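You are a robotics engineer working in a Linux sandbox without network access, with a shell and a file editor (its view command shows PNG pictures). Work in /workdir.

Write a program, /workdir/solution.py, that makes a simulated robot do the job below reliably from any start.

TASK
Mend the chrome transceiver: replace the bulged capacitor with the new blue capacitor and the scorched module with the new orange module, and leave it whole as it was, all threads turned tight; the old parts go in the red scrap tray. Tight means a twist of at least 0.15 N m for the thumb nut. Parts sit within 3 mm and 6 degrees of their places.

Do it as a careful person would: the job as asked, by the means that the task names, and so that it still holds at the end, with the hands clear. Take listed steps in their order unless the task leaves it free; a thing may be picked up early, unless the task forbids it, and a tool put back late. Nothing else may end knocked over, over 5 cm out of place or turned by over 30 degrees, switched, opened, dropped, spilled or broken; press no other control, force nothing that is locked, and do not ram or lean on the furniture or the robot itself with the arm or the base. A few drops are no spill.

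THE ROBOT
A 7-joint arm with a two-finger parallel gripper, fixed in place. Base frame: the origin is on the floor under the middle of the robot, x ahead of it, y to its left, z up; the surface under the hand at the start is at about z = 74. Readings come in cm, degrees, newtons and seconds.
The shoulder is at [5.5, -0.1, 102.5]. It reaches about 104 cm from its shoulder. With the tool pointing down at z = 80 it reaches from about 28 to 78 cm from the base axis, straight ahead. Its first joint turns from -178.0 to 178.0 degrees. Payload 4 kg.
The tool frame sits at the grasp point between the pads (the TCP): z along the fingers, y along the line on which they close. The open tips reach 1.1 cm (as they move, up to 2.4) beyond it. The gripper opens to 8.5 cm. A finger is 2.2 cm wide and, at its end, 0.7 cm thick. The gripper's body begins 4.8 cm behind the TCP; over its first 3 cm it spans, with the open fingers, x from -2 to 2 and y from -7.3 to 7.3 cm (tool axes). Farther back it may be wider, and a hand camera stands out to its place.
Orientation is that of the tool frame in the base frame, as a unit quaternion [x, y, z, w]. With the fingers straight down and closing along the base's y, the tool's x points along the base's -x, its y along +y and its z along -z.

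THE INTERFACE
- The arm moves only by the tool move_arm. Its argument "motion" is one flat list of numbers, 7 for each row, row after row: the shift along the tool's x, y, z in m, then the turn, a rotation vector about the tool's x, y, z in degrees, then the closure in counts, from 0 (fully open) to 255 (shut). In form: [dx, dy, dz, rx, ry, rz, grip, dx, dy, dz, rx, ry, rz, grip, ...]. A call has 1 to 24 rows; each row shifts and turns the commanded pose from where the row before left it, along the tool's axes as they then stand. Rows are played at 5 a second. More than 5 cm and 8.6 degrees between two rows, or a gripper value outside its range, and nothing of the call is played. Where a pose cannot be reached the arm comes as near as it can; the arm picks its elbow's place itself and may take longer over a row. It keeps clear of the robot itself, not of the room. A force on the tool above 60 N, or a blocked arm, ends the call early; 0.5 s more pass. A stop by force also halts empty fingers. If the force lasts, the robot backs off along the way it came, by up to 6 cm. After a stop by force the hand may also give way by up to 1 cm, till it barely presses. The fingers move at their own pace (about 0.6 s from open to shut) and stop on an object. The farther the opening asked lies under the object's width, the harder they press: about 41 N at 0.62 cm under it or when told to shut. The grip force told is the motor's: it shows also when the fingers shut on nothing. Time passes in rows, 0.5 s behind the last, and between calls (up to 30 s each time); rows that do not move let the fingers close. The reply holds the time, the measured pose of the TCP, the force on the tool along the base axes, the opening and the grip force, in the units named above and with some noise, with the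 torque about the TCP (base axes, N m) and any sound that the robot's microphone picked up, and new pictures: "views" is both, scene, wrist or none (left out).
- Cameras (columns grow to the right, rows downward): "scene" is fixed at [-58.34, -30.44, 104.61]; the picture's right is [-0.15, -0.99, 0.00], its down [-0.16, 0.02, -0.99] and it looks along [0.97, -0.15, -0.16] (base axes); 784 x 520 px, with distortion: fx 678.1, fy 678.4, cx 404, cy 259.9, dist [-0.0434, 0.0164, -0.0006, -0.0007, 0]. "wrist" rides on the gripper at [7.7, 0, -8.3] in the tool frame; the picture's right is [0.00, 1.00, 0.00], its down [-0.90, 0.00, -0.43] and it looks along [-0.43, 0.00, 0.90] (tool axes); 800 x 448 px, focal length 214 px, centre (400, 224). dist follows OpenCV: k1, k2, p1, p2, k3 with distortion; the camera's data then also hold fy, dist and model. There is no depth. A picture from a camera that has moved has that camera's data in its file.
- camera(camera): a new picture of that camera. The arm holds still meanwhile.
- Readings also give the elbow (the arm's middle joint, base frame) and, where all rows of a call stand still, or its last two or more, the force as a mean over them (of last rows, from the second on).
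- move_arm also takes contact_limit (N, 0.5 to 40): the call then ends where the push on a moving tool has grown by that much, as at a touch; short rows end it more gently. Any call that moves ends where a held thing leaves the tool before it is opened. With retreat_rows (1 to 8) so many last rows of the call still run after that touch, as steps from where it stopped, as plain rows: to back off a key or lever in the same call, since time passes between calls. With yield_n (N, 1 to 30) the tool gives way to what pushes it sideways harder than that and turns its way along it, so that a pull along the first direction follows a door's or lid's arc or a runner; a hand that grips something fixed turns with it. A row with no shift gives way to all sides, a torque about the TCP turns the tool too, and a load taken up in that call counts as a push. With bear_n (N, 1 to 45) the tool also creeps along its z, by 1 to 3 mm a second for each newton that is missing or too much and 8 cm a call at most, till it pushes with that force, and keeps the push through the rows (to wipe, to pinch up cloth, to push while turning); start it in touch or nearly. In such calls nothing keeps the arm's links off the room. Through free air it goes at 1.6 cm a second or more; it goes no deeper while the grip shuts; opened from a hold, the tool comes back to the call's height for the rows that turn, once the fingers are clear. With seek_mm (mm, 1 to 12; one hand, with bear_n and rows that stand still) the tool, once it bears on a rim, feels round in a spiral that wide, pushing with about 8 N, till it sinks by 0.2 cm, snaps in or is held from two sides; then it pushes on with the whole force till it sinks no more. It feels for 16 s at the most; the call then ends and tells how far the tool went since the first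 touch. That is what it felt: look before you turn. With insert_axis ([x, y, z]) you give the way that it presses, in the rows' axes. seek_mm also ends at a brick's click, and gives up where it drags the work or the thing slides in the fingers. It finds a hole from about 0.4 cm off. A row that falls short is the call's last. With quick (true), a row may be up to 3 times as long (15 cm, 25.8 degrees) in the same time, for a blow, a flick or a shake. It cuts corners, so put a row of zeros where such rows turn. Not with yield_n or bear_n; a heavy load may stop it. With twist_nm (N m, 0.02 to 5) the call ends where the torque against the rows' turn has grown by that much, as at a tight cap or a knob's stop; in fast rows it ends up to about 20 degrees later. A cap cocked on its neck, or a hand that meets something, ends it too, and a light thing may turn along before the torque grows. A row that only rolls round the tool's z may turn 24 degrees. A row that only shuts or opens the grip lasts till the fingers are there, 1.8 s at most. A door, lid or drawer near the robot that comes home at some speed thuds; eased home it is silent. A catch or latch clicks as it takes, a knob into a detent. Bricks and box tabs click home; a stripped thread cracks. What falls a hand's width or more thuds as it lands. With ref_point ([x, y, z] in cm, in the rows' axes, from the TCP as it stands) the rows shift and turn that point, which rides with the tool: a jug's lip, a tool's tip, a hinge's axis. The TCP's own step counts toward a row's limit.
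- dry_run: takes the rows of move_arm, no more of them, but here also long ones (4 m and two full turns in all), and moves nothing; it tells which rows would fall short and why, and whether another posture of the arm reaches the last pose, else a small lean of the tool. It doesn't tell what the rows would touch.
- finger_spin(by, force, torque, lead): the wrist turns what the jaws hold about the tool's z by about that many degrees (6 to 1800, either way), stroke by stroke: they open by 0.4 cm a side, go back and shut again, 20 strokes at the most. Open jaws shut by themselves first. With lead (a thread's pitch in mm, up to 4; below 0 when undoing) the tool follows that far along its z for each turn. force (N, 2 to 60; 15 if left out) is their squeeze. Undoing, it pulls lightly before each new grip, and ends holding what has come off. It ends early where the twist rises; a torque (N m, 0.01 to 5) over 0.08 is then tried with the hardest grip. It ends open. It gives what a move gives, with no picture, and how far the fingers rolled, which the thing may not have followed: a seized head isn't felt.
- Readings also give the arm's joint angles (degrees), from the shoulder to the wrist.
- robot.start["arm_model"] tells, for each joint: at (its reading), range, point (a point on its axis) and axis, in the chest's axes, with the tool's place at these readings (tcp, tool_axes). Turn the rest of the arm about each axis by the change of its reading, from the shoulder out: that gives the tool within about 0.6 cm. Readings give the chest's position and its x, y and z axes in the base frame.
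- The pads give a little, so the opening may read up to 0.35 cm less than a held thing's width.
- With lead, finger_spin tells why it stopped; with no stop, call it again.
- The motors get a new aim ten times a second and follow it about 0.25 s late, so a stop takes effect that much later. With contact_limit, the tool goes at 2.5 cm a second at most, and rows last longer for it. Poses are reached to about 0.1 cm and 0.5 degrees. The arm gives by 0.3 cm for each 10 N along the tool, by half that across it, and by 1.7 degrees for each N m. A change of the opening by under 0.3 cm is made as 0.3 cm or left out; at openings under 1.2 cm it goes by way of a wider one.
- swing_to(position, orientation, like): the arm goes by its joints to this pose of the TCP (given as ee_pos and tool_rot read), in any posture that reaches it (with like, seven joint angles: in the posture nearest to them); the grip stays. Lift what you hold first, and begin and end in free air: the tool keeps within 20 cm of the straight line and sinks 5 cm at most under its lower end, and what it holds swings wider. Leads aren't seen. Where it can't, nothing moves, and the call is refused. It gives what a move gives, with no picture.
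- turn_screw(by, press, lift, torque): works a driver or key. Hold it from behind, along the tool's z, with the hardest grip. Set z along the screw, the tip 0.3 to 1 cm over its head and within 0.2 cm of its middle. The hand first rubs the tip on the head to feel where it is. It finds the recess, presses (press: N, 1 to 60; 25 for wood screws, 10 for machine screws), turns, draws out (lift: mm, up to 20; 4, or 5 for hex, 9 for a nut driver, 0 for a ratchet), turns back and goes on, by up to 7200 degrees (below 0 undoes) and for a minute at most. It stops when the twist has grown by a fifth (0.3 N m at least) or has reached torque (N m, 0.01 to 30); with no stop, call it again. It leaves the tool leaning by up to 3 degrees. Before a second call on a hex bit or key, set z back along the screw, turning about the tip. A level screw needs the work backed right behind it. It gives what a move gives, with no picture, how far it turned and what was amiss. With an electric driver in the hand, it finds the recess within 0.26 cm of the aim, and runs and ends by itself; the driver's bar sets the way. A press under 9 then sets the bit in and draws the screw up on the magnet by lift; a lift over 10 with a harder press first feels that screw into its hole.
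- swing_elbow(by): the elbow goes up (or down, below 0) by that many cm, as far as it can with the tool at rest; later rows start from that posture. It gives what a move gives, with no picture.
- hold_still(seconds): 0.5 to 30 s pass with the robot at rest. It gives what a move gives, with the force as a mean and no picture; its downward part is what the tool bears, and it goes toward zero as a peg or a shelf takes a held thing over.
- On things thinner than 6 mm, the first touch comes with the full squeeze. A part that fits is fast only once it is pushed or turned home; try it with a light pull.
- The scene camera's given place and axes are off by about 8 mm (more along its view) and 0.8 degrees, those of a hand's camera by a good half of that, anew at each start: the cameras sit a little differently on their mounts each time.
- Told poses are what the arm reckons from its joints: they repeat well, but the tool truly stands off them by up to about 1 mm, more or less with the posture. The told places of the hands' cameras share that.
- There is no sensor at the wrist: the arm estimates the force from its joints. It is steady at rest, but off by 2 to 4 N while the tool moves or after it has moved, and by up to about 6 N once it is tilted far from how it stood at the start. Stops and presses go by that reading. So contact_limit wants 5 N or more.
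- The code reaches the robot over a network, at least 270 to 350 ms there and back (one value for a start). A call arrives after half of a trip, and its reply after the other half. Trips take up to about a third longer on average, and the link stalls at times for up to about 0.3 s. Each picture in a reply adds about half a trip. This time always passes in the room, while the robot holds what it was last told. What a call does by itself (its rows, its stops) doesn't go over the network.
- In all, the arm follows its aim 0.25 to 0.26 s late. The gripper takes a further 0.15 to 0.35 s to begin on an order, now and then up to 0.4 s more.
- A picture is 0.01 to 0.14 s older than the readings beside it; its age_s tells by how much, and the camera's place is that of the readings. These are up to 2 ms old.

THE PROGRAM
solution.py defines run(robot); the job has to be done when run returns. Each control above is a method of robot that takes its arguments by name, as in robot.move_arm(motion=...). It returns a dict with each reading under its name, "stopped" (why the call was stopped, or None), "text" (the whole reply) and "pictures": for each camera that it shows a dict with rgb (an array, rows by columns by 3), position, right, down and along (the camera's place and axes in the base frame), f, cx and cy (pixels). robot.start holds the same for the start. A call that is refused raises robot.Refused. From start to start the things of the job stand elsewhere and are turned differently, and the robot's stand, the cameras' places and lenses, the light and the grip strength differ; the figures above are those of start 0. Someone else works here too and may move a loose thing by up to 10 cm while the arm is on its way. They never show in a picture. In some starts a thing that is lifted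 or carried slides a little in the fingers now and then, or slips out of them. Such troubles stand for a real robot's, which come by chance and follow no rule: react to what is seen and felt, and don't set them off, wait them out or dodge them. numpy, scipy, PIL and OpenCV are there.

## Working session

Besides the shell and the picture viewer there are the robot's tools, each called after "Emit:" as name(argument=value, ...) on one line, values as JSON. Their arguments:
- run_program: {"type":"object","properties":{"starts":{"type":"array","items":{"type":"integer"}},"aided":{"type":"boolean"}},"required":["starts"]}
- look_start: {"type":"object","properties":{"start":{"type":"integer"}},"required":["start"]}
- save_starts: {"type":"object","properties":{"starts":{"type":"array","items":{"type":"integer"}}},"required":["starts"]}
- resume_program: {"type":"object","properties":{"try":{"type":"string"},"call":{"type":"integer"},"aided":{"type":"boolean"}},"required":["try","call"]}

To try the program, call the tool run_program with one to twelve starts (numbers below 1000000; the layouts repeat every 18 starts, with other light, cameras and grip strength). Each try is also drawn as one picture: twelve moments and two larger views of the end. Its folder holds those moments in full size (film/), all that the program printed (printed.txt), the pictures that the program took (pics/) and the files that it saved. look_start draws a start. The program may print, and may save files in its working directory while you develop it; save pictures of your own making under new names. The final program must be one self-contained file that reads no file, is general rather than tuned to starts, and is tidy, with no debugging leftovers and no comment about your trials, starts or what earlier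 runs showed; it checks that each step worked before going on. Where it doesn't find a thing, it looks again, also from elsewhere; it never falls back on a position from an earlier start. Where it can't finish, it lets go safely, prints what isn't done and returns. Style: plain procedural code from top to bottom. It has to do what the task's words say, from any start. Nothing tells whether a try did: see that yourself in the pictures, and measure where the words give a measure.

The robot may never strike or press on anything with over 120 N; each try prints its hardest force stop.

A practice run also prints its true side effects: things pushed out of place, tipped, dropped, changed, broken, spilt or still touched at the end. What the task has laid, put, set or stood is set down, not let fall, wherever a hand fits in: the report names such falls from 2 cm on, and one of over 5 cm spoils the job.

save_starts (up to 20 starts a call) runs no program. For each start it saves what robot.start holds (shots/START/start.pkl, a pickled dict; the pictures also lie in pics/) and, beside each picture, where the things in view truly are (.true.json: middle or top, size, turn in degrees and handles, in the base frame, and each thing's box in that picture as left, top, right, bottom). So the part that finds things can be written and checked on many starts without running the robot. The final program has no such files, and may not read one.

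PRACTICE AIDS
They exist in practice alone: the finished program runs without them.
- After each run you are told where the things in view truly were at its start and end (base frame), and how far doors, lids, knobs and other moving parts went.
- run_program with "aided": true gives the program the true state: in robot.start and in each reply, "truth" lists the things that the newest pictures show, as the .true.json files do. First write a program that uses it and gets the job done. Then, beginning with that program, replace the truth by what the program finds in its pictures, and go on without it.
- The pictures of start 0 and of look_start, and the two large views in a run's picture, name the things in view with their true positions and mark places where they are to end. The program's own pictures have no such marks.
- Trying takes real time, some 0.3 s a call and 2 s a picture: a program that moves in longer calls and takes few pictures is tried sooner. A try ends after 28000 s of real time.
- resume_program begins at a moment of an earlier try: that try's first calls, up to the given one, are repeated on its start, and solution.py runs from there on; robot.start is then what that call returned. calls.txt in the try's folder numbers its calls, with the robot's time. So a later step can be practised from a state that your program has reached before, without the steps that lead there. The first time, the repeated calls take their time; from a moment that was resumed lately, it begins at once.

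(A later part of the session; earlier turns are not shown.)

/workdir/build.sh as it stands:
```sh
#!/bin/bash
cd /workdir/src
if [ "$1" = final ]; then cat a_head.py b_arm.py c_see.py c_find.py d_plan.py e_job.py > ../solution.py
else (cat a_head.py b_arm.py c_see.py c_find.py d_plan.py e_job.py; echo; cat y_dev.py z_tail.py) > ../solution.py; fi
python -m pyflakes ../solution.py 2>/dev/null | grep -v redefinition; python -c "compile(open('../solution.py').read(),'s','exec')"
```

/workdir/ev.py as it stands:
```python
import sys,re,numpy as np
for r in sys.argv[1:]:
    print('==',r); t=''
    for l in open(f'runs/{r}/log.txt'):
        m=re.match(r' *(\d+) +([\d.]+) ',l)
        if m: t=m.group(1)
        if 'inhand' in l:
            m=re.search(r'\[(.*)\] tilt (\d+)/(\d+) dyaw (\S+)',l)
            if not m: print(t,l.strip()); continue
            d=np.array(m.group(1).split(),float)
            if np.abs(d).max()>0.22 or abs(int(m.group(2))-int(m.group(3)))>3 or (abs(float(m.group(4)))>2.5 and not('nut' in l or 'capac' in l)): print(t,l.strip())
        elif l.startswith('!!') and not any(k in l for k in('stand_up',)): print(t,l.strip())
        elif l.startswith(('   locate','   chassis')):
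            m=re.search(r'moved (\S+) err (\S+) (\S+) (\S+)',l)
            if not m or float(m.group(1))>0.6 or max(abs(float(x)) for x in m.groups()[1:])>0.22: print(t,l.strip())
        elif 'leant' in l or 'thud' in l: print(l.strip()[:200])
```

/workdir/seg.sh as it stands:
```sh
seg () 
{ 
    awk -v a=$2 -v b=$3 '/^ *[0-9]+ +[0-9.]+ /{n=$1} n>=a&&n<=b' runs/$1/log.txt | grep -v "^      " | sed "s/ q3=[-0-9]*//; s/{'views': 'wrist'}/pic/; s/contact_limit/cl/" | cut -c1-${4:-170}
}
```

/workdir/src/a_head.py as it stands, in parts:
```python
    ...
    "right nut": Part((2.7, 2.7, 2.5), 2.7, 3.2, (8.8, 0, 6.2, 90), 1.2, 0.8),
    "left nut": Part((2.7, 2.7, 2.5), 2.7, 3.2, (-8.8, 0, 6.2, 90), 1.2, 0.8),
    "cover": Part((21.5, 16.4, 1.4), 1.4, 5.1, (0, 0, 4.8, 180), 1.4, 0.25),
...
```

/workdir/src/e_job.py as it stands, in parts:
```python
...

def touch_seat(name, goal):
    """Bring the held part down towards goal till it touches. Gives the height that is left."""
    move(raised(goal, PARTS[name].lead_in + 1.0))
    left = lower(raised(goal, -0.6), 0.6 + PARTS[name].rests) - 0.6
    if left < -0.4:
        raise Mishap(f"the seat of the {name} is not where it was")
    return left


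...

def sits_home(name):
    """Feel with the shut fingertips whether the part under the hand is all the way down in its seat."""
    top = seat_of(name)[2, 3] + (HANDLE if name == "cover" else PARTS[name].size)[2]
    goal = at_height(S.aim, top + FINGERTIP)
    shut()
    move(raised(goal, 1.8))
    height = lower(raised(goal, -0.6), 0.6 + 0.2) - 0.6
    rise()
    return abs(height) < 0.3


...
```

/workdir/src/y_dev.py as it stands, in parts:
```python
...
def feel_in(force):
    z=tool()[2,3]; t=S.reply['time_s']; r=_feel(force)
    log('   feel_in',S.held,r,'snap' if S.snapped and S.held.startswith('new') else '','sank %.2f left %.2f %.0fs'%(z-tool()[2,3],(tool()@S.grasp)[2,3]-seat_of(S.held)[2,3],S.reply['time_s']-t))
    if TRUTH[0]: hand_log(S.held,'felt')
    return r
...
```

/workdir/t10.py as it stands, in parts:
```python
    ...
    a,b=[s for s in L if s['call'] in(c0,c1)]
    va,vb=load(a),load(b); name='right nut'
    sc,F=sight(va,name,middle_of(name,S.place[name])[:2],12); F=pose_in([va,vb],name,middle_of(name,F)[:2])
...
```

Emit:
run_program(starts=[3,8,15,16,1,2,4,9,10], aided=true)

```text
start 3: the program ran to its end; ended at 1776 s after 430 calls; force stops 0; side effects: none; picture: runs/025_start3/film.png
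truly, at the start (base frame, cm): chrome cover middle [43.0, -50.1, 81.0], turned -135.0 degrees; blue capacitor middle [55.6, -37.7, 74.9], turned -105.0 degrees; orange module middle [18.8, -52.2, 75.2], turned -111.0 degrees; thumb nut middle [49.2, -43.9, 81.4], turned -135.0 degrees; thumb nut middle [36.8, -56.3, 81.4], turned -135.0 degrees
truly, at the end (base frame, cm): chrome cover middle [43.1, -50.2, 81.0], turned -135.0 degrees; thumb nut middle [49.2, -43.9, 81.4], turned 120.0 degrees; thumb nut middle [36.8, -56.3, 81.4], turned -119.0 degrees; bulged capacitor middle [29.9, -69.4, 75.7], turned 135.0 degrees; scorched module middle [32.8, -66.8, 75.6], turned 45.0 degrees; transceiver chassis middle [42.5, -49.6, 77.7], turned -135.0 degrees; transceiver leaflet middle [57.1, -73.0, 87.3], turned -131.0 degrees; red scrap tray middle [31.0, -68.5, 75.1], turned -135.0 degrees
sim 1775.5 real 2069 cpu 64

start 8: the program ran to its end; ended at 1772 s after 431 calls; force stops 0; side effects: none; picture: runs/025_start8/film.png
truly, at the start (base frame, cm): chrome cover middle [50.1, -43.0, 81.0], turned -135.0 degrees; blue capacitor middle [25.3, -57.9, 74.9], turned -90.0 degrees; orange module middle [22.8, -48.2, 75.2], turned -84.0 degrees; thumb nut middle [56.3, -36.8, 81.4], turned -135.0 degrees; thumb nut middle [43.8, -49.2, 81.4], turned -135.0 degrees; red scrap tray top [39.9, -59.8, 74.4], turned 21.0 degrees; short bubble sheet middle [21.1, -68.5, 74.2], its own corners [[17.5, -55.0, 74.2], [7.6, -64.9, 74.2], [24.6, -81.9, 74.2], [34.5, -72.0, 74.2]], 100% lying open; red scrap tray middle [39.9, -59.8, 75.1], turned 21.0 degrees; transceiver chassis middle [49.6, -42.5, 77.7], turned -135.0 degrees
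truly, at the end (base frame, cm): chrome cover middle [50.0, -43.1, 81.0], turned -136.0 degrees; thumb nut middle [56.3, -36.8, 81.4], turned -69.0 degrees; thumb nut middle [43.7, -49.2, 81.4], turned 88.0 degrees; bulged capacitor middle [39.5, -60.1, 75.7], turned -99.0 degrees; scorched module middle [36.6, -61.1, 75.6], turned -159.0 degrees; red scrap tray top [39.9, -59.8, 74.4], turned 21.0 degrees; transceiver chassis middle [49.5, -42.6, 77.7], turned -135.0 degrees; transceiver leaflet middle [65.3, -66.0, 87.3], turned -129.0 degrees; red scrap tray middle [39.9, -59.8, 75.1], turned 21.0 degrees
sim 1771.5 real 2224 cpu 69

start 15: the program ran to its end; ended at 1942 s after 499 calls; force stops 0; side effects: none; picture: runs/025_start15/film.png
truly, at the start (base frame, cm): chrome cover middle [50.1, -50.1, 81.0], turned -135.0 degrees; blue capacitor middle [18.7, -59.2, 74.9], turned -77.0 degrees; orange module middle [40.0, -40.6, 75.2], turned 61.0 degrees; thumb nut middle [56.3, -43.9, 81.4], turned -135.0 degrees; thumb nut middle [43.8, -56.3, 81.4], turned -135.0 degrees; red scrap tray top [40.5, -66.8, 74.4], turned 123.0 degrees
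truly, at the end (base frame, cm): chrome cover middle [50.1, -50.1, 81.0], turned -135.0 degrees; thumb nut middle [56.3, -43.8, 81.4], turned 91.0 degrees; thumb nut middle [43.8, -56.3, 81.4], turned -115.0 degrees; bulged capacitor middle [39.3, -64.9, 75.7], turned -85.0 degrees; scorched module middle [41.9, -68.8, 75.6], turned 124.0 degrees; red scrap tray top [40.5, -66.8, 74.4], turned 123.0 degrees; transceiver chassis middle [49.6, -49.6, 77.7], turned -135.0 degrees; transceiver leaflet middle [75.5, -58.5, 87.3], turned -145.0 degrees; red scrap tray middle [40.5, -66.8, 75.1], turned 123.0 degrees
the old capacitor slipped out of the fingers: trying again
sim 1941.8 real 2418 cpu 78

start 16: the program ran to its end; ended at 1764 s after 427 calls; force stops 0; side effects: none; picture: runs/025_start16/film.png
truly, at the start (base frame, cm): chrome cover middle [43.0, -43.0, 81.0], turned -135.0 degrees; blue capacitor middle [20.7, -61.0, 74.9], turned -44.0 degrees; orange module middle [27.9, -38.8, 75.2], turned 22.0 degrees; thumb nut middle [49.2, -36.8, 81.4], turned -135.0 degrees; thumb nut middle [36.8, -49.2, 81.4], turned -135.0 degrees; red scrap tray top [29.2, -58.1, 74.4], turned 132.0 degrees; transceiver chassis middle [42.5, -42.5, 77.7], turned -135.0 degrees; red scrap tray middle [29.2, -58.1, 75.1], turned 132.0 degrees
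truly, at the end (base frame, cm): chrome cover middle [43.0, -43.0, 81.0], turned -136.0 degrees; thumb nut middle [49.2, -36.8, 81.4], turned -78.0 degrees; thumb nut middle [36.6, -49.2, 81.4], turned -98.0 degrees; bulged capacitor middle [28.1, -57.0, 75.7], turned -139.0 degrees; scorched module middle [30.8, -60.0, 75.6], turned 132.0 degrees; red scrap tray top [29.2, -58.1, 74.4], turned 132.0 degrees; transceiver chassis middle [42.4, -42.5, 77.7], turned -135.0 degrees; transceiver leaflet middle [57.0, -68.2, 87.3], turned -136.0 degrees; red scrap tray middle [29.2, -58.1, 75.1], turned 132.0 degrees
sim 1763.6 real 2105 cpu 71

start 1: the program ran to its end; ended at 1735 s after 446 calls; force stops 0; side effects: none; picture: runs/025_start1/film.png
truly, at the start (base frame, cm): chrome cover middle [43.0, -35.9, 81.0], turned -135.0 degrees; blue capacitor middle [31.4, -25.6, 74.9], turned -136.0 degrees; orange module middle [13.5, -47.5, 75.2], turned 123.0 degrees; thumb nut middle [49.2, -29.7, 81.4], turned -135.0 degrees; thumb nut middle [36.8, -42.1, 81.4], turned -135.0 degrees; red scrap tray top [30.6, -49.9, 74.4], turned -148.0 degrees; red scrap tray middle [30.6, -49.9, 75.1], turned -148.0 degrees; short bubble sheet middle [14.0, -61.4, 74.2], its own corners [[10.5, -47.9, 74.2], [0.6, -57.8, 74.2], [17.5, -74.8, 74.2], [27.4, -64.9, 74.2]], 100% lying open
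truly, at the end (base frame, cm): chrome cover middle [43.0, -36.0, 81.0], turned -135.0 degrees; thumb nut middle [49.2, -29.7, 81.4], turned -62.0 degrees; thumb nut middle [36.7, -42.2, 81.4], turned 107.0 degrees; bulged capacitor middle [29.4, -50.4, 75.7], turned 122.0 degrees; scorched module middle [32.7, -48.5, 75.6], turned -148.0 degrees; red scrap tray top [30.6, -49.9, 74.4], turned -148.0 degrees; transceiver chassis middle [42.5, -35.5, 77.7], turned -135.0 degrees; transceiver leaflet middle [63.0, -49.5, 87.3], turned -139.0 degrees; red scrap tray middle [30.6, -49.9, 75.1], turned -148.0 degrees
the cover slipped out of the fingers: trying again
sim 1735.3 real 2053 cpu 78

start 2: the program ran to its end; ended at 1809 s after 456 calls; force stops 0; side effects: none; picture: runs/025_start2/film.png
truly, at the start (base frame, cm): chrome cover middle [43.0, -50.1, 81.0], turned -135.0 degrees; blue capacitor middle [25.1, -61.0, 74.9], turned -43.0 degrees; orange module middle [27.8, -45.1, 75.2], turned 149.0 degrees; thumb nut middle [49.2, -43.9, 81.4], turned -135.0 degrees; thumb nut middle [36.8, -56.3, 81.4], turned -135.0 degrees; red scrap tray top [31.0, -68.5, 74.4], turned -135.0 degrees; transceiver chassis middle [42.5, -49.6, 77.7], turned -135.0 degrees; red scrap tray middle [31.0, -68.5, 75.1], turned -135.0 degrees
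truly, at the end (base frame, cm): chrome cover middle [43.1, -50.1, 81.0], turned -135.0 degrees; thumb nut middle [49.2, -43.8, 81.4], turned -72.0 degrees; thumb nut middle [36.7, -56.3, 81.4], turned 64.0 degrees; bulged capacitor middle [29.9, -69.6, 75.7], turned 135.0 degrees; scorched module middle [32.6, -66.7, 75.6], turned -135.0 degrees; red scrap tray top [31.0, -68.5, 74.4], turned -135.0 degrees; transceiver chassis middle [42.5, -49.6, 77.7], turned -135.0 degrees; transceiver leaflet middle [67.9, -65.1, 87.3], turned -138.0 degrees; red scrap tray middle [31.0, -68.5, 75.1], turned -135.0 degrees
sim 1808.9 real 2084 cpu 66

start 4: the program ran to its end; ended at 1757 s after 434 calls; force stops 0; side effects: none; picture: runs/025_start4/film.png
truly, at the start (base frame, cm): chrome cover middle [43.0, 50.1, 81.0], turned -45.0 degrees; blue capacitor middle [43.6, 28.6, 74.9], turned 81.0 degrees; orange module middle [59.0, 24.6, 75.2], turned 86.0 degrees; thumb nut middle [36.8, 56.3, 81.4], turned -45.0 degrees; thumb nut middle [49.2, 43.8, 81.4], turned -45.0 degrees; red scrap tray top [61.4, 38.0, 74.4], turned -45.0 degrees; short bubble sheet middle [68.4, 21.1, 74.2], its own corners [[55.0, 17.5, 74.2], [64.9, 7.6, 74.2], [81.9, 24.6, 74.2], [72.0, 34.5, 74.2]], 100% lying open; red scrap tray middle [61.4, 38.0, 75.1], turned -45.0 degrees
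truly, at the end (base frame, cm): chrome cover middle [43.0, 50.1, 81.0], turned -45.0 degrees; thumb nut middle [36.8, 56.3, 81.4], turned -160.0 degrees; thumb nut middle [49.2, 43.9, 81.4], turned -159.0 degrees; bulged capacitor middle [61.1, 38.2, 75.7], turned 75.0 degrees; scorched module middle [63.9, 35.5, 75.6], turned -45.0 degrees; red scrap tray top [61.4, 38.0, 74.4], turned -45.0 degrees; transceiver chassis middle [42.5, 49.6, 77.7], turned -45.0 degrees; transceiver leaflet middle [54.8, 76.0, 87.3], turned -33.0 degrees; red scrap tray middle [61.4, 38.0, 75.1], turned -45.0 degrees
sim 1757.3 real 2231 cpu 73

start 9: the program ran to its end; ended at 1733 s after 422 calls; force stops 0; side effects: none; picture: runs/025_start9/film.png
truly, at the start (base frame, cm): chrome cover middle [46.5, -46.5, 81.0], turned -135.0 degrees; blue capacitor middle [26.3, -62.3, 74.9], turned -169.0 degrees; orange module middle [33.8, -37.5, 75.2], turned 141.0 degrees; thumb nut middle [52.7, -40.3, 81.4], turned -135.0 degrees; thumb nut middle [40.3, -52.8, 81.4], turned -135.0 degrees; red scrap tray top [36.8, -63.3, 74.4], turned 55.0 degrees; transceiver chassis middle [46.1, -46.1, 77.7], turned -135.0 degrees; red scrap tray middle [36.8, -63.3, 75.1], turned 55.0 degrees
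truly, at the end (base frame, cm): chrome cover middle [46.5, -46.5, 81.0], turned -135.0 degrees; thumb nut middle [52.7, -40.3, 81.4], turned -72.0 degrees; thumb nut middle [40.3, -52.7, 81.4], turned -89.0 degrees; bulged capacitor middle [37.5, -61.9, 75.7], turned 145.0 degrees; scorched module middle [35.4, -65.2, 75.6], turned 55.0 degrees; red scrap tray top [36.8, -63.3, 74.4], turned 55.0 degrees; transceiver chassis middle [46.1, -46.1, 77.7], turned -135.0 degrees; transceiver leaflet middle [72.6, -54.9, 87.3], turned -131.0 degrees; red scrap tray middle [36.8, -63.3, 75.1], turned 55.0 degrees
sim 1732.5 real 2049 cpu 65

start 10: the program ran to its end; ended at 1783 s after 431 calls; force stops 0; side effects: none; picture: runs/025_start10/film.png
truly, at the start (base frame, cm): chrome cover middle [46.5, -39.5, 81.0], turned -135.0 degrees; blue capacitor middle [15.5, -47.0, 74.9], turned 148.0 degrees; orange module middle [31.8, -48.4, 75.2], turned 90.0 degrees; thumb nut middle [52.7, -33.2, 81.4], turned -135.0 degrees; thumb nut middle [40.3, -45.7, 81.4], turned -135.0 degrees; red scrap tray top [34.5, -57.8, 74.4], turned -135.0 degrees; transceiver chassis middle [46.1, -39.0, 77.7], turned -135.0 degrees; red scrap tray middle [34.5, -57.8, 75.1], turned -135.0 degrees; short bubble sheet middle [17.5, -64.9, 74.2], its own corners [[14.0, -51.5, 74.2], [4.1, -61.4, 74.2], [21.1, -78.4, 74.2], [31.0, -68.5, 74.2]], 100% lying open; transceiver leaflet middle [70.5, -55.1, 87.3], turned -133.0 degrees
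truly, at the end (base frame, cm): chrome cover middle [46.6, -39.5, 81.0], turned -134.0 degrees; thumb nut middle [52.8, -33.2, 81.4], turned -60.0 degrees; thumb nut middle [40.3, -45.7, 81.4], turned -86.0 degrees; bulged capacitor middle [35.0, -57.7, 75.7], turned 1.0 degrees; scorched module middle [32.0, -60.3, 75.6], turned -135.0 degrees; red scrap tray top [34.5, -57.9, 74.4], turned -135.0 degrees; transceiver chassis middle [46.1, -39.0, 77.7], turned -135.0 degrees; transceiver leaflet middle [70.5, -55.1, 87.3], turned -133.0 degrees; red scrap tray middle [34.5, -57.9, 75.1], turned -135.0 degrees
sim 1783.0 real 2279 cpu 74
```

```bash
cd /workdir && . seg.sh && for r in 3 8 15 16 1 2 4 9 10; do echo "$r: $(grep -E "touch_seat|sits_home|feel_in" runs/025_start$r/log.txt | sed 's/touch_seat/T/; s/sits_home/H/; s/feel_in/F/; s/new //; s/capacitor/cap/; s/module/mod/; s/speaker/spk/; s/right nut/R/; s/left nut/L/; s/sank [-0-9.]* //; s/True/y/; s/False/n/' | tr -s ' \n' ' ')"; done; grep -E "finge" runs/025_start16/log.txt | cut -c1-330 | tail -4; python ev.py 025_start{15,1} | grep '!!'
```

```text
3:  T cap 0.33 F cap y snap left -0.07 3s T mod 0.64 F mod y snap left -0.01 6s T can 0.14 F can y left -0.04 8s T spk -0.03 H spk -0.06 T cover -0.00 H cover -0.05 T R 1.09 F R y left 0.52 5s H R -0.05 T L 1.17 F L y left 0.54 17s H L -0.04 
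8:  T cap 0.16 F cap y snap left -0.03 8s T mod 0.60 F mod y snap left -0.01 4s T can 0.12 F can y left -0.05 8s T spk -0.04 H spk -0.00 T cover 0.00 H cover -0.00 T R 0.99 F R n left 0.51 20s H R -0.00 T L 1.12 F L y left 0.54 5s H L 0.02 
15:  T cap 0.54 F cap y snap left 0.00 5s T mod 0.46 F mod y snap left 0.05 8s T can 0.17 F can y left 0.00 8s T spk 1.13 F spk y left 0.03 5s H spk 0.14 T cover 0.02 H cover 0.13 T R 1.06 F R y left 0.60 7s H R 0.13 T L 1.04 F L y left 0.58 6s H L 0.12 
16:  T cap 0.13 F cap y snap left -0.01 9s T mod 0.61 F mod y snap left 0.01 4s T can 0.44 F can y left 0.24 8s T spk 0.03 H spk 0.01 T cover -0.00 H cover 0.01 T R 0.96 F R n left 0.56 19s H R 0.03 T L 0.58 H L 0.02 
1:  T cap 0.44 F cap y snap left -0.01 4s T mod 0.83 F mod y snap left 0.03 4s T can 0.11 F can y left -0.03 8s T spk 1.69 F spk y left 0.52 5s H spk -0.03 T cover -0.00 H cover -0.03 T R 0.56 H R -0.03 T L 1.13 F L y left 0.53 5s H L -0.01 
2:  T cap 0.10 F cap y snap left -0.04 8s T mod 0.39 F mod y left 0.41 8s F mod y snap left -0.04 17s T can 0.11 F can y left -0.08 8s T spk -0.03 H spk -0.02 T cover -0.00 H cover -0.02 T R 1.04 F R y left 0.56 7s H R -0.00 T L 0.57 H L -0.02 
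4:  T cap 0.13 F cap y snap left -0.02 8s T mod 0.79 F mod y snap left -0.02 5s T can 0.13 F can y left -0.01 8s T spk -0.02 H spk -0.03 T cover -0.01 H cover -0.01 T R 0.96 F R y left 0.55 7s H R -0.01 T L 1.20 F L y left 0.56 5s H L -0.02 
9:  T cap 0.48 F cap y snap left -0.01 5s T mod 0.48 F mod y snap left 0.03 12s T can 0.12 F can y left -0.03 8s T spk 0.02 H spk -0.05 T cover 0.05 H cover -0.04 T R 0.59 H R -0.03 T L 0.61 H L -0.02 
10:  T cap 0.38 F cap y snap left 0.00 4s T mod 0.61 F mod y snap left 0.00 4s T can 0.13 F can y left -0.05 8s T spk -0.00 H spk -0.00 T cover 0.38 F cover n left 0.30 19s H cover -0.00 T R 1.01 F R y left 0.56 8s H R -0.00 T L 0.64 H L 0.02 
 382 1502.9 finge   8.75  -0.15  83.23 y  53 l  0 w3.89 F[ 2 -1  0] q3=12 {'by': 900, 'torque': 0.25, 'lead': 1.0, 'force': 20} STOP fingers rolled: 393.0 strokes: 5 stopped: the twist at the wrist rose to the torque asked for
 405 1611.0 finge  -8.91  -0.07  83.86 y -91 l  1 w3.96 F[ 2 -2  1] q3=50 {'by': 900, 'torque': 0.25, 'lead': 1.0, 'force': 20}  fingers rolled: 900.0 strokes: 6
 413 1693.1 finge  -8.88  -0.04  83.38 y -91 l  0 w3.96 F[ 1 -1  0] q3=49 {'by': 900, 'torque': 0.25, 'lead': 1.0, 'force': 20}  fingers rolled: 900.0 strokes: 6
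 421 1754.3 finge  -8.87  -0.05  83.42 y  61 l  0 w4.03 F[ 2 -1  1] q3=11 {'by': 900, 'torque': 0.25, 'lead': 1.0, 'force': 20} STOP fingers rolled: 383.0 strokes: 5 stopped: the twist at the wrist rose to the torque asked for
227 !! discard the old capacitor slipped out of the fingers
144 !! park the cover slipped out of the fingers
144 !! lay_aside the cover slipped out of the fingers
```

View /workdir/runs/025_start16/film.png

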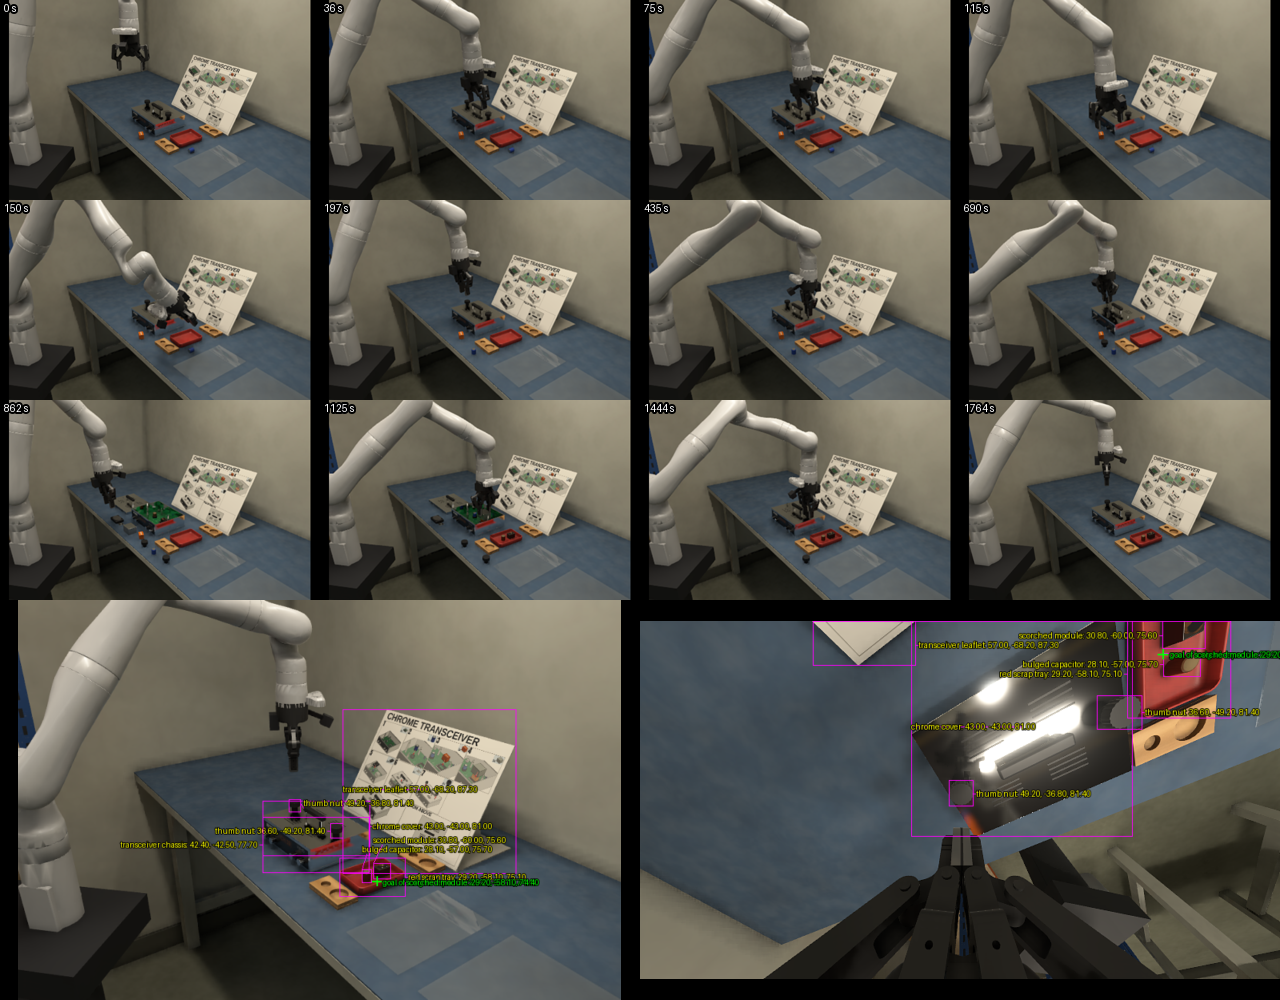

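```bash
cd /workdir && sed -i "s/'snap' if S.snapped and S.held.startswith('new') else ''/'snap' if S.snapped and S.held in LATCHED else ''/; s/^FAULTS=.*/FAULTS=0.22/" src/y_dev.py && ./build.sh && cp -r src src_025
```

```text
(no output)
```

Emit:
run_program(starts=[5,11,12,14,17,19,20,21,22,23,25,26], aided=true)

```text
start 5: the program ran to its end; ended at 1196 s after 352 calls; force stops 0; side effects: none; picture: runs/026_start5/film.png
truly, at the start (base frame, cm): chrome cover middle [46.5, -53.6, 81.0], turned -135.0 degrees; blue capacitor middle [19.0, -59.5, 74.9], turned 116.0 degrees; orange module middle [35.5, -43.0, 75.2], turned -126.0 degrees; thumb nut middle [52.7, -47.4, 81.4], turned -135.0 degrees; thumb nut middle [40.3, -59.8, 81.4], turned -135.0 degrees; red scrap tray top [33.4, -67.7, 74.4], turned -170.0 degrees; transceiver chassis middle [46.1, -53.1, 77.7], turned -135.0 degrees; red scrap tray middle [33.4, -67.7, 75.1], turned -170.0 degrees
truly, at the end (base frame, cm): loudspeaker middle [45.0, -33.9, 74.8], turned -45.0 degrees; chrome cover middle [64.9, -35.2, 76.2], turned -135.0 degrees; blue capacitor middle [26.0, -51.7, 75.2], turned 27.0 degrees; orange module middle [35.5, -43.0, 75.2], turned -126.0 degrees; screening can middle [53.8, -25.9, 76.1], turned -128.0 degrees; thumb nut middle [20.3, -57.2, 75.2], turned 23.0 degrees; thumb nut middle [59.1, -19.7, 75.2], turned -45.0 degrees; bulged capacitor middle [50.2, -51.6, 76.3], turned -135.0 degrees; scorched module middle [44.5, -57.3, 76.2], turned -135.0 degrees; red scrap tray top [33.4, -67.7, 74.4], turned -170.0 degrees; transceiver chassis middle [46.1, -53.2, 77.7], turned -135.0 degrees
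the cover slipped out of the fingers: trying again
the can slipped out of the fingers: trying again
the fingers came down on something: trying again
the fingers came down on something: trying again
the fingers came down on something: trying again
the can is nowhere to be seen: trying again
the can is nowhere to be seen: trying again
the can is nowhere to be seen: trying again
Giving up: a step failed again and again: lay_aside can
Not done: the right nut is not fitted and checked
Not done: the left nut is not fitted and checked
Not done: the cover is not fitted and checked
Not done: the speaker is not fitted and checked
Not done: the can is not fitted and checked
Not done: the old capacitor is not in the scrap tray
Not done: the new capacitor is not fitted and checked
Not done: the old module is not in the scrap tray
Not done: the new module is not fitted and checked
sim 1195.9 real 936 cpu 78

start 11: the program ran to its end; ended at 2172 s after 605 calls; force stops 0; side effects: none; picture: runs/026_start11/film.png
truly, at the start (base frame, cm): chrome cover middle [43.0, 50.1, 81.0], turned -45.0 degrees; blue capacitor middle [58.4, 25.5, 74.9], turned -75.0 degrees; orange module middle [38.7, 33.2, 75.2], turned 21.0 degrees; thumb nut middle [36.8, 56.3, 81.4], turned -45.0 degrees; thumb nut middle [49.2, 43.8, 81.4], turned -45.0 degrees; red scrap tray top [61.4, 38.0, 74.4], turned -45.0 degrees; transceiver chassis middle [42.5, 49.6, 77.7], turned -45.0 degrees
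truly, at the end (base frame, cm): chrome cover middle [43.0, 50.0, 81.0], turned -45.0 degrees; thumb nut middle [36.8, 56.2, 81.4], turned -99.0 degrees; thumb nut middle [49.2, 43.8, 81.4], turned 13.0 degrees; bulged capacitor middle [60.8, 38.5, 75.7], turned 75.0 degrees; scorched module middle [63.9, 35.5, 75.6], turned -45.0 degrees; red scrap tray top [61.4, 38.0, 74.4], turned -45.0 degrees; transceiver chassis middle [42.5, 49.6, 77.7], turned -45.0 degrees; transceiver leaflet middle [57.0, 73.6, 87.3], turned -34.0 degrees; red scrap tray middle [61.4, 38.0, 75.1], turned -45.0 degrees
the new capacitor slipped out of the fingers: trying again
the cover slipped out of the fingers: trying again
the can slipped out of the fingers: trying again
the left nut slipped out of the fingers: trying again
sim 2171.7 real 1646 cpu 109

start 12: the program ran to its end; ended at 1392 s after 435 calls; force stops 0; side effects: none; picture: runs/026_start12/film.png
truly, at the start (base frame, cm): chrome cover middle [43.0, -50.1, 81.0], turned -135.0 degrees; blue capacitor middle [55.8, -39.5, 74.9], turned -115.0 degrees; orange module middle [21.4, -50.4, 75.2], turned 123.0 degrees; thumb nut middle [49.2, -43.9, 81.4], turned -135.0 degrees; thumb nut middle [36.8, -56.3, 81.4], turned -135.0 degrees; red scrap tray top [31.0, -65.1, 74.4], turned 26.0 degrees; short bubble sheet middle [14.0, -75.5, 74.2], its own corners [[10.5, -62.1, 74.2], [0.6, -72.0, 74.2], [17.5, -89.0, 74.2], [27.4, -79.1, 74.2]], 100% lying open; red scrap tray middle [31.0, -65.1, 75.1], turned 26.0 degrees
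truly, at the end (base frame, cm): loudspeaker middle [48.5, -50.1, 77.2], turned 159.0 degrees; chrome cover middle [64.3, -30.4, 76.2], turned 135.0 degrees; blue capacitor middle [46.7, -48.1, 76.2], turned 33.0 degrees; screening can middle [41.0, -53.7, 76.5], turned -135.0 degrees; thumb nut middle [48.7, -33.3, 75.2], turned -16.0 degrees; thumb nut middle [55.0, -39.5, 75.2], turned -54.0 degrees; bulged capacitor middle [28.9, -64.5, 75.7], turned 116.0 degrees; scorched module middle [33.3, -64.2, 75.6], turned 176.0 degrees; red scrap tray top [31.0, -65.1, 74.4], turned 26.0 degrees; transceiver chassis middle [42.5, -49.6, 77.7], turned -135.0 degrees; red scrap tray middle [31.0, -65.1, 75.1], turned 26.0 degrees; transceiver leaflet middle [54.8, -76.1, 87.3], turned -133.0 degrees; short bubble sheet middle [14.0, -75.5, 74.2], its own corners [[10.5, -62.1, 74.2], [0.6, -72.0, 74.2], [17.5, -89.0, 74.2], [27.4, -79.1, 74.2]], 100% lying open
the new capacitor slipped out of the fingers: trying again
the speaker slipped out of the fingers: trying again
the hand has no room to take the speaker: trying again
the hand has no room to take the speaker: trying again
the hand has no room to take the speaker: trying again
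the hand has no room to take the speaker: trying again
the hand has no room to take the speaker: trying again
the hand has no room to take the speaker: trying again
Giving up: a step failed again and again: install speaker
Not done: the right nut is not fitted and checked
Not done: the left nut is not fitted and checked
Not done: the cover is not fitted and checked
Not done: the speaker is not fitted and checked
sim 1391.8 real 1100 cpu 76

start 14: the program ran to its end; ended at 943 s after 235 calls; force stops 0; side effects: none; picture: runs/026_start14/film.png
truly, at the start (base frame, cm): chrome cover middle [43.0, 50.1, 81.0], turned -45.0 degrees; blue capacitor middle [50.7, 19.5, 74.9], turned 76.0 degrees; orange module middle [46.9, 24.7, 75.2], turned -142.0 degrees; thumb nut middle [36.8, 56.3, 81.4], turned -45.0 degrees; thumb nut middle [49.2, 43.8, 81.4], turned -45.0 degrees; red scrap tray top [58.1, 36.1, 74.4], turned -64.0 degrees; transceiver chassis middle [42.5, 49.6, 77.7], turned -45.0 degrees
truly, at the end (base frame, cm): loudspeaker middle [37.2, 53.7, 77.2], turned -26.0 degrees; chrome cover middle [22.5, 66.4, 76.2], turned -45.0 degrees; blue capacitor middle [38.7, 34.5, 75.2], turned -57.0 degrees; orange module middle [46.9, 24.7, 75.2], turned -142.0 degrees; screening can middle [46.7, 48.1, 76.5], turned -45.0 degrees; thumb nut middle [16.1, 54.3, 75.2], turned -46.0 degrees; thumb nut middle [41.5, 28.9, 75.2], turned 163.0 degrees; bulged capacitor middle [41.0, 53.7, 76.3], turned -45.0 degrees; red scrap tray top [58.1, 36.1, 74.4], turned -64.0 degrees; transceiver chassis middle [42.5, 49.6, 77.7], turned -45.0 degrees; red scrap tray middle [58.1, 36.1, 75.1], turned -64.0 degrees; transceiver leaflet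 middle [68.0, 64.6, 87.3], turned -47.0 degrees; short bubble sheet middle [68.4, 21.1, 74.2], its own corners [[55.0, 17.5, 74.2], [64.9, 7.6, 74.2], [81.9, 24.6, 74.2], [72.0, 34.5, 74.2]], 100% lying open
the speaker slipped out of the fingers: trying again
the hand has no room to take the speaker: trying again
the hand has no room to take the speaker: trying again
the hand has no room to take the speaker: trying again
the hand has no room to take the speaker: trying again
the hand has no room to take the speaker: trying again
the hand has no room to take the speaker: trying again
Giving up: a step failed again and again: lay_aside speaker
Not done: the right nut is not fitted and checked
Not done: the left nut is not fitted and checked
Not done: the cover is not fitted and checked
Not done: the speaker is not fitted and checked
Not done: the can is not fitted and checked
Not done: the old capacitor is not in the scrap tray
Not done: the new capacitor is not fitted and checked
Not done: the old module is not in the scrap tray
Not done: the new module is not fitted and checked
sim 942.8 real 750 cpu 44

start 17: the program ran to its end; ended at 1199 s after 349 calls; force stops 0; side effects: rp scorched was dropped, not set down; picture: runs/026_start17/film.png
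truly, at the start (base frame, cm): chrome cover middle [35.9, -43.0, 81.0], turned -135.0 degrees; blue capacitor middle [8.8, -48.4, 74.9], turned -106.0 degrees; orange module middle [14.7, -39.4, 75.2], turned -67.0 degrees; thumb nut middle [42.1, -36.8, 81.4], turned -135.0 degrees; thumb nut middle [29.7, -49.2, 81.4], turned -135.0 degrees; red scrap tray top [21.6, -57.9, 74.4], turned -115.0 degrees; transceiver chassis middle [35.5, -42.5, 77.7], turned -135.0 degrees; transceiver leaflet middle [61.9, -49.2, 87.3], turned -127.0 degrees; red scrap tray middle [21.6, -57.9, 75.1], turned -115.0 degrees
truly, at the end (base frame, cm): loudspeaker middle [39.2, -17.6, 74.8], turned -135.0 degrees; chrome cover middle [53.6, -24.0, 76.2], turned -135.0 degrees; blue capacitor middle [39.6, -41.0, 76.2], turned -34.0 degrees; orange module middle [14.7, -39.4, 75.2], turned -67.0 degrees; screening can middle [33.1, -24.6, 75.5], turned -135.0 degrees; thumb nut middle [18.9, -40.2, 75.2], turned -105.0 degrees; thumb nut middle [6.2, -50.1, 75.2], turned 44.0 degrees; bulged capacitor middle [22.1, -56.6, 75.7], turned 155.0 degrees; scorched module middle [19.4, -70.4, 75.3], turned -16.0 degrees; red scrap tray top [21.6, -57.9, 74.4], turned -115.0 degrees; transceiver chassis middle [35.5, -42.5, 77.7], turned -135.0 degrees; red scrap tray middle [21.6, -57.9, 75.1], turned -115.0 degrees; transceiver leaflet middle [61.9, -49.2, 87.3], turned -127.0 degrees; short bubble sheet middle [6.9, -68.5, 74.2], its own corners [[3.4, -55.0, 74.2], [-6.5, -64.9, 74.2], [10.4, -81.9, 74.2], [20.3, -72.0, 74.2]], 100% lying open
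the cover slipped out of the fingers: trying again
the speaker slipped out of the fingers: trying again
the old module slipped out of the fingers: trying again
the hand has no room to take the old module: trying again
the hand has no room to take the old module: trying again
the hand has no room to take the old module: trying again
the hand has no room to take the old module: trying again
the hand has no room to take the old module: trying again
the hand has no room to take the old module: trying again
Giving up: a step failed again and again: discard old module
Not done: the right nut is not fitted and checked
Not done: the left nut is not fitted and checked
Not done: the cover is not fitted and checked
Not done: the speaker is not fitted and checked
Not done: the can is not fitted and checked
Not done: the old module is not in the scrap tray
Not done: the new module is not fitted and checked
sim 1198.5 real 965 cpu 87

start 19: the program ran to its end; ended at 1790 s after 457 calls; force stops 0; side effects: rp bulged was dropped, not set down; picture: runs/026_start19/film.png
truly, at the start (base frame, cm): chrome cover middle [43.0, -35.9, 81.0], turned -135.0 degrees; blue capacitor middle [31.4, -25.6, 74.9], turned -136.0 degrees; orange module middle [13.5, -47.5, 75.2], turned 123.0 degrees; thumb nut middle [49.2, -29.7, 81.4], turned -135.0 degrees; thumb nut middle [36.8, -42.2, 81.4], turned -135.0 degrees; red scrap tray top [30.6, -49.9, 74.4], turned -148.0 degrees; red scrap tray middle [30.6, -49.9, 75.1], turned -148.0 degrees; transceiver chassis middle [42.5, -35.5, 77.7], turned -135.0 degrees; short bubble sheet middle [14.0, -61.4, 74.2], its own corners [[10.5, -47.9, 74.2], [0.6, -57.8, 74.2], [17.5, -74.8, 74.2], [27.4, -64.9,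 74.2]], 100% lying open; transceiver leaflet middle [63.0, -49.5, 87.3], turned -139.0 degrees
truly, at the end (base frame, cm): chrome cover middle [42.9, -35.9, 81.0], turned -135.0 degrees; thumb nut middle [49.2, -29.7, 81.4], turned -82.0 degrees; thumb nut middle [36.7, -42.1, 81.4], turned 119.0 degrees; bulged capacitor middle [29.7, -50.9, 75.7], turned 136.0 degrees; scorched module middle [32.7, -48.5, 75.6], turned -148.0 degrees; red scrap tray top [30.6, -49.9, 74.4], turned -148.0 degrees; transceiver chassis middle [42.5, -35.5, 77.7], turned -135.0 degrees; transceiver leaflet middle [63.0, -49.5, 87.3], turned -139.0 degrees; red scrap tray middle [30.6, -49.9, 75.1], turned -148.0 degrees
the old capacitor slipped out of the fingers: trying again
the fingers came down on something: trying again
sim 1789.8 real 1464 cpu 74

start 20: the program ran to its end; ended at 1547 s after 494 calls; force stops 0; side effects: rp scorched was dropped, not set down; picture: runs/026_start20/film.png
truly, at the start (base frame, cm): chrome cover middle [43.0, -50.1, 81.0], turned -135.0 degrees; blue capacitor middle [25.1, -61.0, 74.9], turned -43.0 degrees; orange module middle [27.8, -45.1, 75.2], turned 149.0 degrees; thumb nut middle [49.2, -43.9, 81.4], turned -135.0 degrees; thumb nut middle [36.8, -56.3, 81.4], turned -135.0 degrees; red scrap tray top [31.0, -68.5, 74.4], turned -135.0 degrees
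truly, at the end (base frame, cm): loudspeaker middle [41.6, -30.3, 74.8], turned -45.0 degrees; chrome cover middle [61.4, -31.7, 76.2], turned -135.0 degrees; blue capacitor middle [46.7, -48.1, 76.2], turned -15.0 degrees; orange module middle [46.7, -31.2, 75.5], turned 133.0 degrees; screening can middle [32.4, -39.4, 75.5], turned -135.0 degrees; thumb nut middle [14.0, -56.5, 75.2], turned -135.0 degrees; thumb nut middle [18.2, -52.3, 75.2], turned 5.0 degrees; bulged capacitor middle [30.6, -65.9, 75.3], turned 44.0 degrees; scorched module middle [32.4, -69.1, 75.6], turned -2.0 degrees; red scrap tray top [31.0, -68.5, 74.4], turned -135.0 degrees; transceiver chassis middle [42.5, -49.6, 77.7], turned -135.0 degrees; transceiver leaflet middle [67.9, -65.1, 87.3], turned -138.0 degrees; red scrap tray middle [31.0, -68.5, 75.1], turned -135.0 degrees
the cover slipped out of the fingers: trying again
the old module slipped out of the fingers: trying again
the fingers did not get the new module: trying again
the new module slipped out of the fingers: trying again
the fingers did not get the new module: trying again
the fingers did not get the new module: trying again
the fingers did not get the new module: trying again
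the fingers did not get the new module: trying again
the fingers did not get the new module: trying again
Giving up: a step failed again and again: install new module
Not done: the right nut is not fitted and checked
Not done: the left nut is not fitted and checked
Not done: the cover is not fitted and checked
Not done: the speaker is not fitted and checked
Not done: the can is not fitted and checked
Not done: the new module is not fitted and checked
sim 1546.9 real 1187 cpu 94

start 21: the program ran to its end; ended at 1093 s after 310 calls; force stops 0; side effects: none; picture: runs/026_start21/film.png
truly, at the start (base frame, cm): chrome cover middle [43.0, -50.1, 81.0], turned -135.0 degrees; blue capacitor middle [55.6, -37.7, 74.9], turned -105.0 degrees; orange module middle [18.8, -52.2, 75.2], turned -111.0 degrees; thumb nut middle [49.2, -43.8, 81.4], turned -135.0 degrees; thumb nut middle [36.8, -56.3, 81.4], turned -135.0 degrees
truly, at the end (base frame, cm): loudspeaker middle [43.7, -35.0, 76.2], turned -158.0 degrees; chrome cover middle [64.3, -28.9, 76.2], turned 135.0 degrees; blue capacitor middle [27.5, -45.9, 75.2], turned -135.0 degrees; orange module middle [18.8, -52.2, 75.2], turned -111.0 degrees; screening can middle [40.6, -54.3, 76.5], turned -131.0 degrees; thumb nut middle [37.3, -34.6, 75.2], turned 74.0 degrees; thumb nut middle [54.3, -37.4, 75.2], turned -30.0 degrees; bulged capacitor middle [45.8, -48.3, 76.3], turned -131.0 degrees; red scrap tray top [31.0, -68.4, 74.4], turned -135.0 degrees; transceiver chassis middle [41.8, -50.1, 77.7], turned -131.0 degrees; red scrap tray middle [31.0, -68.4, 75.1], turned -135.0 degrees; transceiver leaflet middle [57.1, -73.0, 87.3], turned -131.0 degrees; short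 bubble sheet middle [14.0, -75.5, 74.2], its own corners [[10.5, -62.1, 74.2], [0.6, -72.0, 74.2], [17.5, -89.0, 74.2], [27.4, -79.1, 74.2]], 100% lying open
the speaker slipped out of the fingers: trying again
the fingers did not get the speaker: trying again
the hand has no room to take the speaker: trying again
the hand has no room to take the speaker: trying again
the hand has no room to take the speaker: trying again
the hand has no room to take the speaker: trying again
the hand has no room to take the speaker: trying again
Giving up: a step failed again and again: lay_aside speaker
Not done: the right nut is not fitted and checked
Not done: the left nut is not fitted and checked
Not done: the cover is not fitted and checked
Not done: the speaker is not fitted and checked
Not done: the can is not fitted and checked
Not done: the old capacitor is not in the scrap tray
Not done: the new capacitor is not fitted and checked
Not done: the old module is not in the scrap tray
Not done: the new module is not fitted and checked
sim 1092.6 real 870 cpu 53

start 22: the program ran to its end; ended at 1284 s after 391 calls; force stops 0; side effects: rp chassis was pushed out of place; rp bulged was dropped, not set down; picture: runs/026_start22/film.png
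truly, at the start (base frame, cm): chrome cover middle [43.0, 50.1, 81.0], turned -45.0 degrees; blue capacitor middle [43.6, 28.6, 74.9], turned 81.0 degrees; orange module middle [59.0, 24.6, 75.2], turned 86.0 degrees; thumb nut middle [36.8, 56.3, 81.4], turned -45.0 degrees; thumb nut middle [49.2, 43.8, 81.4], turned -45.0 degrees; red scrap tray top [61.4, 38.0, 74.4], turned -45.0 degrees; transceiver chassis middle [42.5, 49.6, 77.7], turned -45.0 degrees; red scrap tray middle [61.4, 38.0, 75.1], turned -45.0 degrees
truly, at the end (base frame, cm): loudspeaker middle [30.8, 37.5, 74.8], turned 54.0 degrees; chrome cover middle [21.2, 66.5, 76.2], turned -45.0 degrees; blue capacitor middle [39.6, 33.9, 75.2], turned -37.0 degrees; orange module middle [59.0, 24.6, 75.2], turned 86.0 degrees; screening can middle [24.6, 47.2, 75.6], turned -45.0 degrees; thumb nut middle [52.2, 19.6, 75.2], turned -15.0 degrees; thumb nut middle [42.2, 28.3, 75.2], turned 43.0 degrees; bulged capacitor middle [57.2, 29.3, 75.3], turned 43.0 degrees; scorched module middle [35.3, 49.2, 77.6], turned -25.0 degrees; red scrap tray top [61.4, 38.0, 74.4], turned -45.0 degrees; transceiver chassis middle [31.2, 49.4, 79.7], turned -25.0 degrees; red scrap tray middle [61.4, 38.0, 75.1], turned -45.0 degrees; transceiver leaflet middle [54.8, 76.0, 87.3], turned -33.0 degrees; short bubble sheet middle [68.4, 21.1, 74.2], its own corners [[55.0, 17.5, 74.2], [64.9, 7.6, 74.2], [81.9, 24.6, 74.2], [72.0, 34.5, 74.2]], 100% lying open
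the old capacitor slipped out of the fingers: trying again
the old capacitor slipped out of the fingers: trying again
the fingers did not get the old capacitor: trying again
the old capacitor slipped out of the fingers: trying again
the hand has no room to take the old capacitor: trying again
the hand has no room to take the old capacitor: trying again
the hand has no room to take the old capacitor: trying again
Giving up: a step failed again and again: discard old capacitor
Not done: the right nut is not fitted and checked
Not done: the left nut is not fitted and checked
Not done: the cover is not fitted and checked
Not done: the speaker is not fitted and checked
Not done: the can is not fitted and checked
Not done: the old capacitor is not in the scrap tray
Not done: the new capacitor is not fitted and checked
Not done: the old module is not in the scrap tray
Not done: the new module is not fitted and checked
sim 1283.2 real 1128 cpu 87

start 23: the program ran to its end; ended at 1966 s after 520 calls; force stops 0; side effects: none; picture: runs/026_start23/film.png
truly, at the start (base frame, cm): chrome cover middle [46.5, -53.6, 81.0], turned -135.0 degrees; blue capacitor middle [19.0, -59.5, 74.9], turned 116.0 degrees; orange module middle [35.5, -43.0, 75.2], turned -126.0 degrees; thumb nut middle [52.7, -47.4, 81.4], turned -135.0 degrees; thumb nut middle [40.3, -59.8, 81.4], turned -135.0 degrees; red scrap tray top [33.4, -67.7, 74.4], turned -170.0 degrees; transceiver chassis middle [46.1, -53.1, 77.7], turned -135.0 degrees
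truly, at the end (base frame, cm): chrome cover middle [46.5, -53.7, 81.0], turned -135.0 degrees; thumb nut middle [52.7, -47.4, 81.4], turned 80.0 degrees; thumb nut middle [40.3, -59.8, 81.4], turned -179.0 degrees; bulged capacitor middle [32.2, -69.1, 75.7], turned 100.0 degrees; scorched module middle [31.7, -66.3, 75.6], turned 100.0 degrees; red scrap tray top [33.4, -67.7, 74.4], turned -170.0 degrees; transceiver chassis middle [46.0, -53.1, 77.7], turned -135.0 degrees; red scrap tray middle [33.4, -67.7, 75.1], turned -170.0 degrees; transceiver leaflet middle [62.7, -80.9, 87.3], turned -140.0 degrees
the new capacitor slipped out of the fingers: trying again
the cover slipped out of the fingers: trying again
the right nut slipped out of the fingers: trying again
sim 1966.1 real 1527 cpu 77

start 25: the program ran to its end; ended at 1250 s after 388 calls; force stops 0; side effects: none; picture: runs/026_start25/film.png
truly, at the start (base frame, cm): chrome cover middle [39.4, -39.5, 81.0], turned -135.0 degrees; blue capacitor middle [12.2, -53.3, 74.9], turned 113.0 degrees; orange module middle [14.6, -42.1, 75.2], turned 99.0 degrees; thumb nut middle [45.7, -33.2, 81.4], turned -135.0 degrees; thumb nut middle [33.2, -45.7, 81.4], turned -135.0 degrees; red scrap tray top [24.8, -55.4, 74.4], turned 140.0 degrees; transceiver chassis middle [39.0, -39.0, 77.7], turned -135.0 degrees; red scrap tray middle [24.8, -55.4, 75.1], turned 140.0 degrees
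truly, at the end (base frame, cm): loudspeaker middle [43.9, -26.2, 76.2], turned -107.0 degrees; chrome cover middle [58.0, -21.2, 76.2], turned -135.0 degrees; blue capacitor middle [9.1, -48.8, 75.2], turned -167.0 degrees; orange module middle [14.6, -42.1, 75.2], turned 99.0 degrees; screening can middle [37.5, -43.2, 76.5], turned -135.0 degrees; thumb nut middle [31.0, -26.9, 75.2], turned -46.0 degrees; thumb nut middle [21.8, -36.0, 75.2], turned 75.0 degrees; bulged capacitor middle [43.1, -37.5, 76.3], turned -135.0 degrees; red scrap tray top [24.8, -55.4, 74.4], turned 140.0 degrees; transceiver chassis middle [39.0, -39.0, 77.7], turned -135.0 degrees; transceiver leaflet middle [61.7, -49.2, 87.3], turned -144.0 degrees; red scrap tray middle [24.8, -55.4, 75.1], turned 140.0 degrees
the cover slipped out of the fingers: trying again
the speaker slipped out of the fingers: trying again
the fingers did not get the speaker: trying again
the fingers did not get the speaker: trying again
the fingers did not get the speaker: trying again
the fingers did not get the speaker: trying again
the fingers did not get the speaker: trying again
the fingers did not get the speaker: trying again
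Giving up: a step failed again and again: lay_aside speaker
Not done: the right nut is not fitted and checked
Not done: the left nut is not fitted and checked
Not done: the cover is not fitted and checked
Not done: the speaker is not fitted and checked
Not done: the can is not fitted and checked
Not done: the old capacitor is not in the scrap tray
Not done: the new capacitor is not fitted and checked
Not done: the old module is not in the scrap tray
Not done: the new module is not fitted and checked
sim 1250.2 real 980 cpu 61

start 26: the program ran to its end; ended at 2265 s after 635 calls; force stops 0; side effects: rp scorched was dropped, not set down; picture: runs/026_start26/film.png
truly, at the start (base frame, cm): chrome cover middle [50.1, -43.0, 81.0], turned -135.0 degrees; blue capacitor middle [25.3, -57.9, 74.9], turned -90.0 degrees; orange module middle [22.8, -48.2, 75.2], turned -84.0 degrees; thumb nut middle [56.3, -36.8, 81.4], turned -135.0 degrees; thumb nut middle [43.8, -49.2, 81.4], turned -135.0 degrees; red scrap tray top [40.0, -59.8, 74.4], turned 21.0 degrees; transceiver chassis middle [49.6, -42.5, 77.7], turned -135.0 degrees; red scrap tray middle [40.0, -59.8, 75.1], turned 21.0 degrees
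truly, at the end (base frame, cm): chrome cover middle [50.1, -43.0, 81.0], turned -135.0 degrees; thumb nut middle [56.3, -36.8, 81.4], turned -72.0 degrees; thumb nut middle [43.9, -49.2, 81.4], turned 35.0 degrees; bulged capacitor middle [38.0, -58.6, 75.7], turned 110.0 degrees; scorched module middle [43.6, -56.8, 75.9], turned -112.0 degrees; red scrap tray top [40.0, -59.8, 74.4], turned 21.0 degrees; transceiver chassis middle [49.6, -42.5, 77.7], turned -135.0 degrees; transceiver leaflet middle [65.3, -66.0, 87.3], turned -129.0 degrees; red scrap tray middle [40.0, -59.8, 75.1], turned 21.0 degrees
the cover slipped out of the fingers: trying again
the new capacitor slipped out of the fingers: trying again
the old module slipped out of the fingers: trying again
the fingers did not get the old module: trying again
the right nut slipped out of the fingers: trying again
the fingers did not get the right nut: trying again
sim 2264.6 real 1778 cpu 158
```

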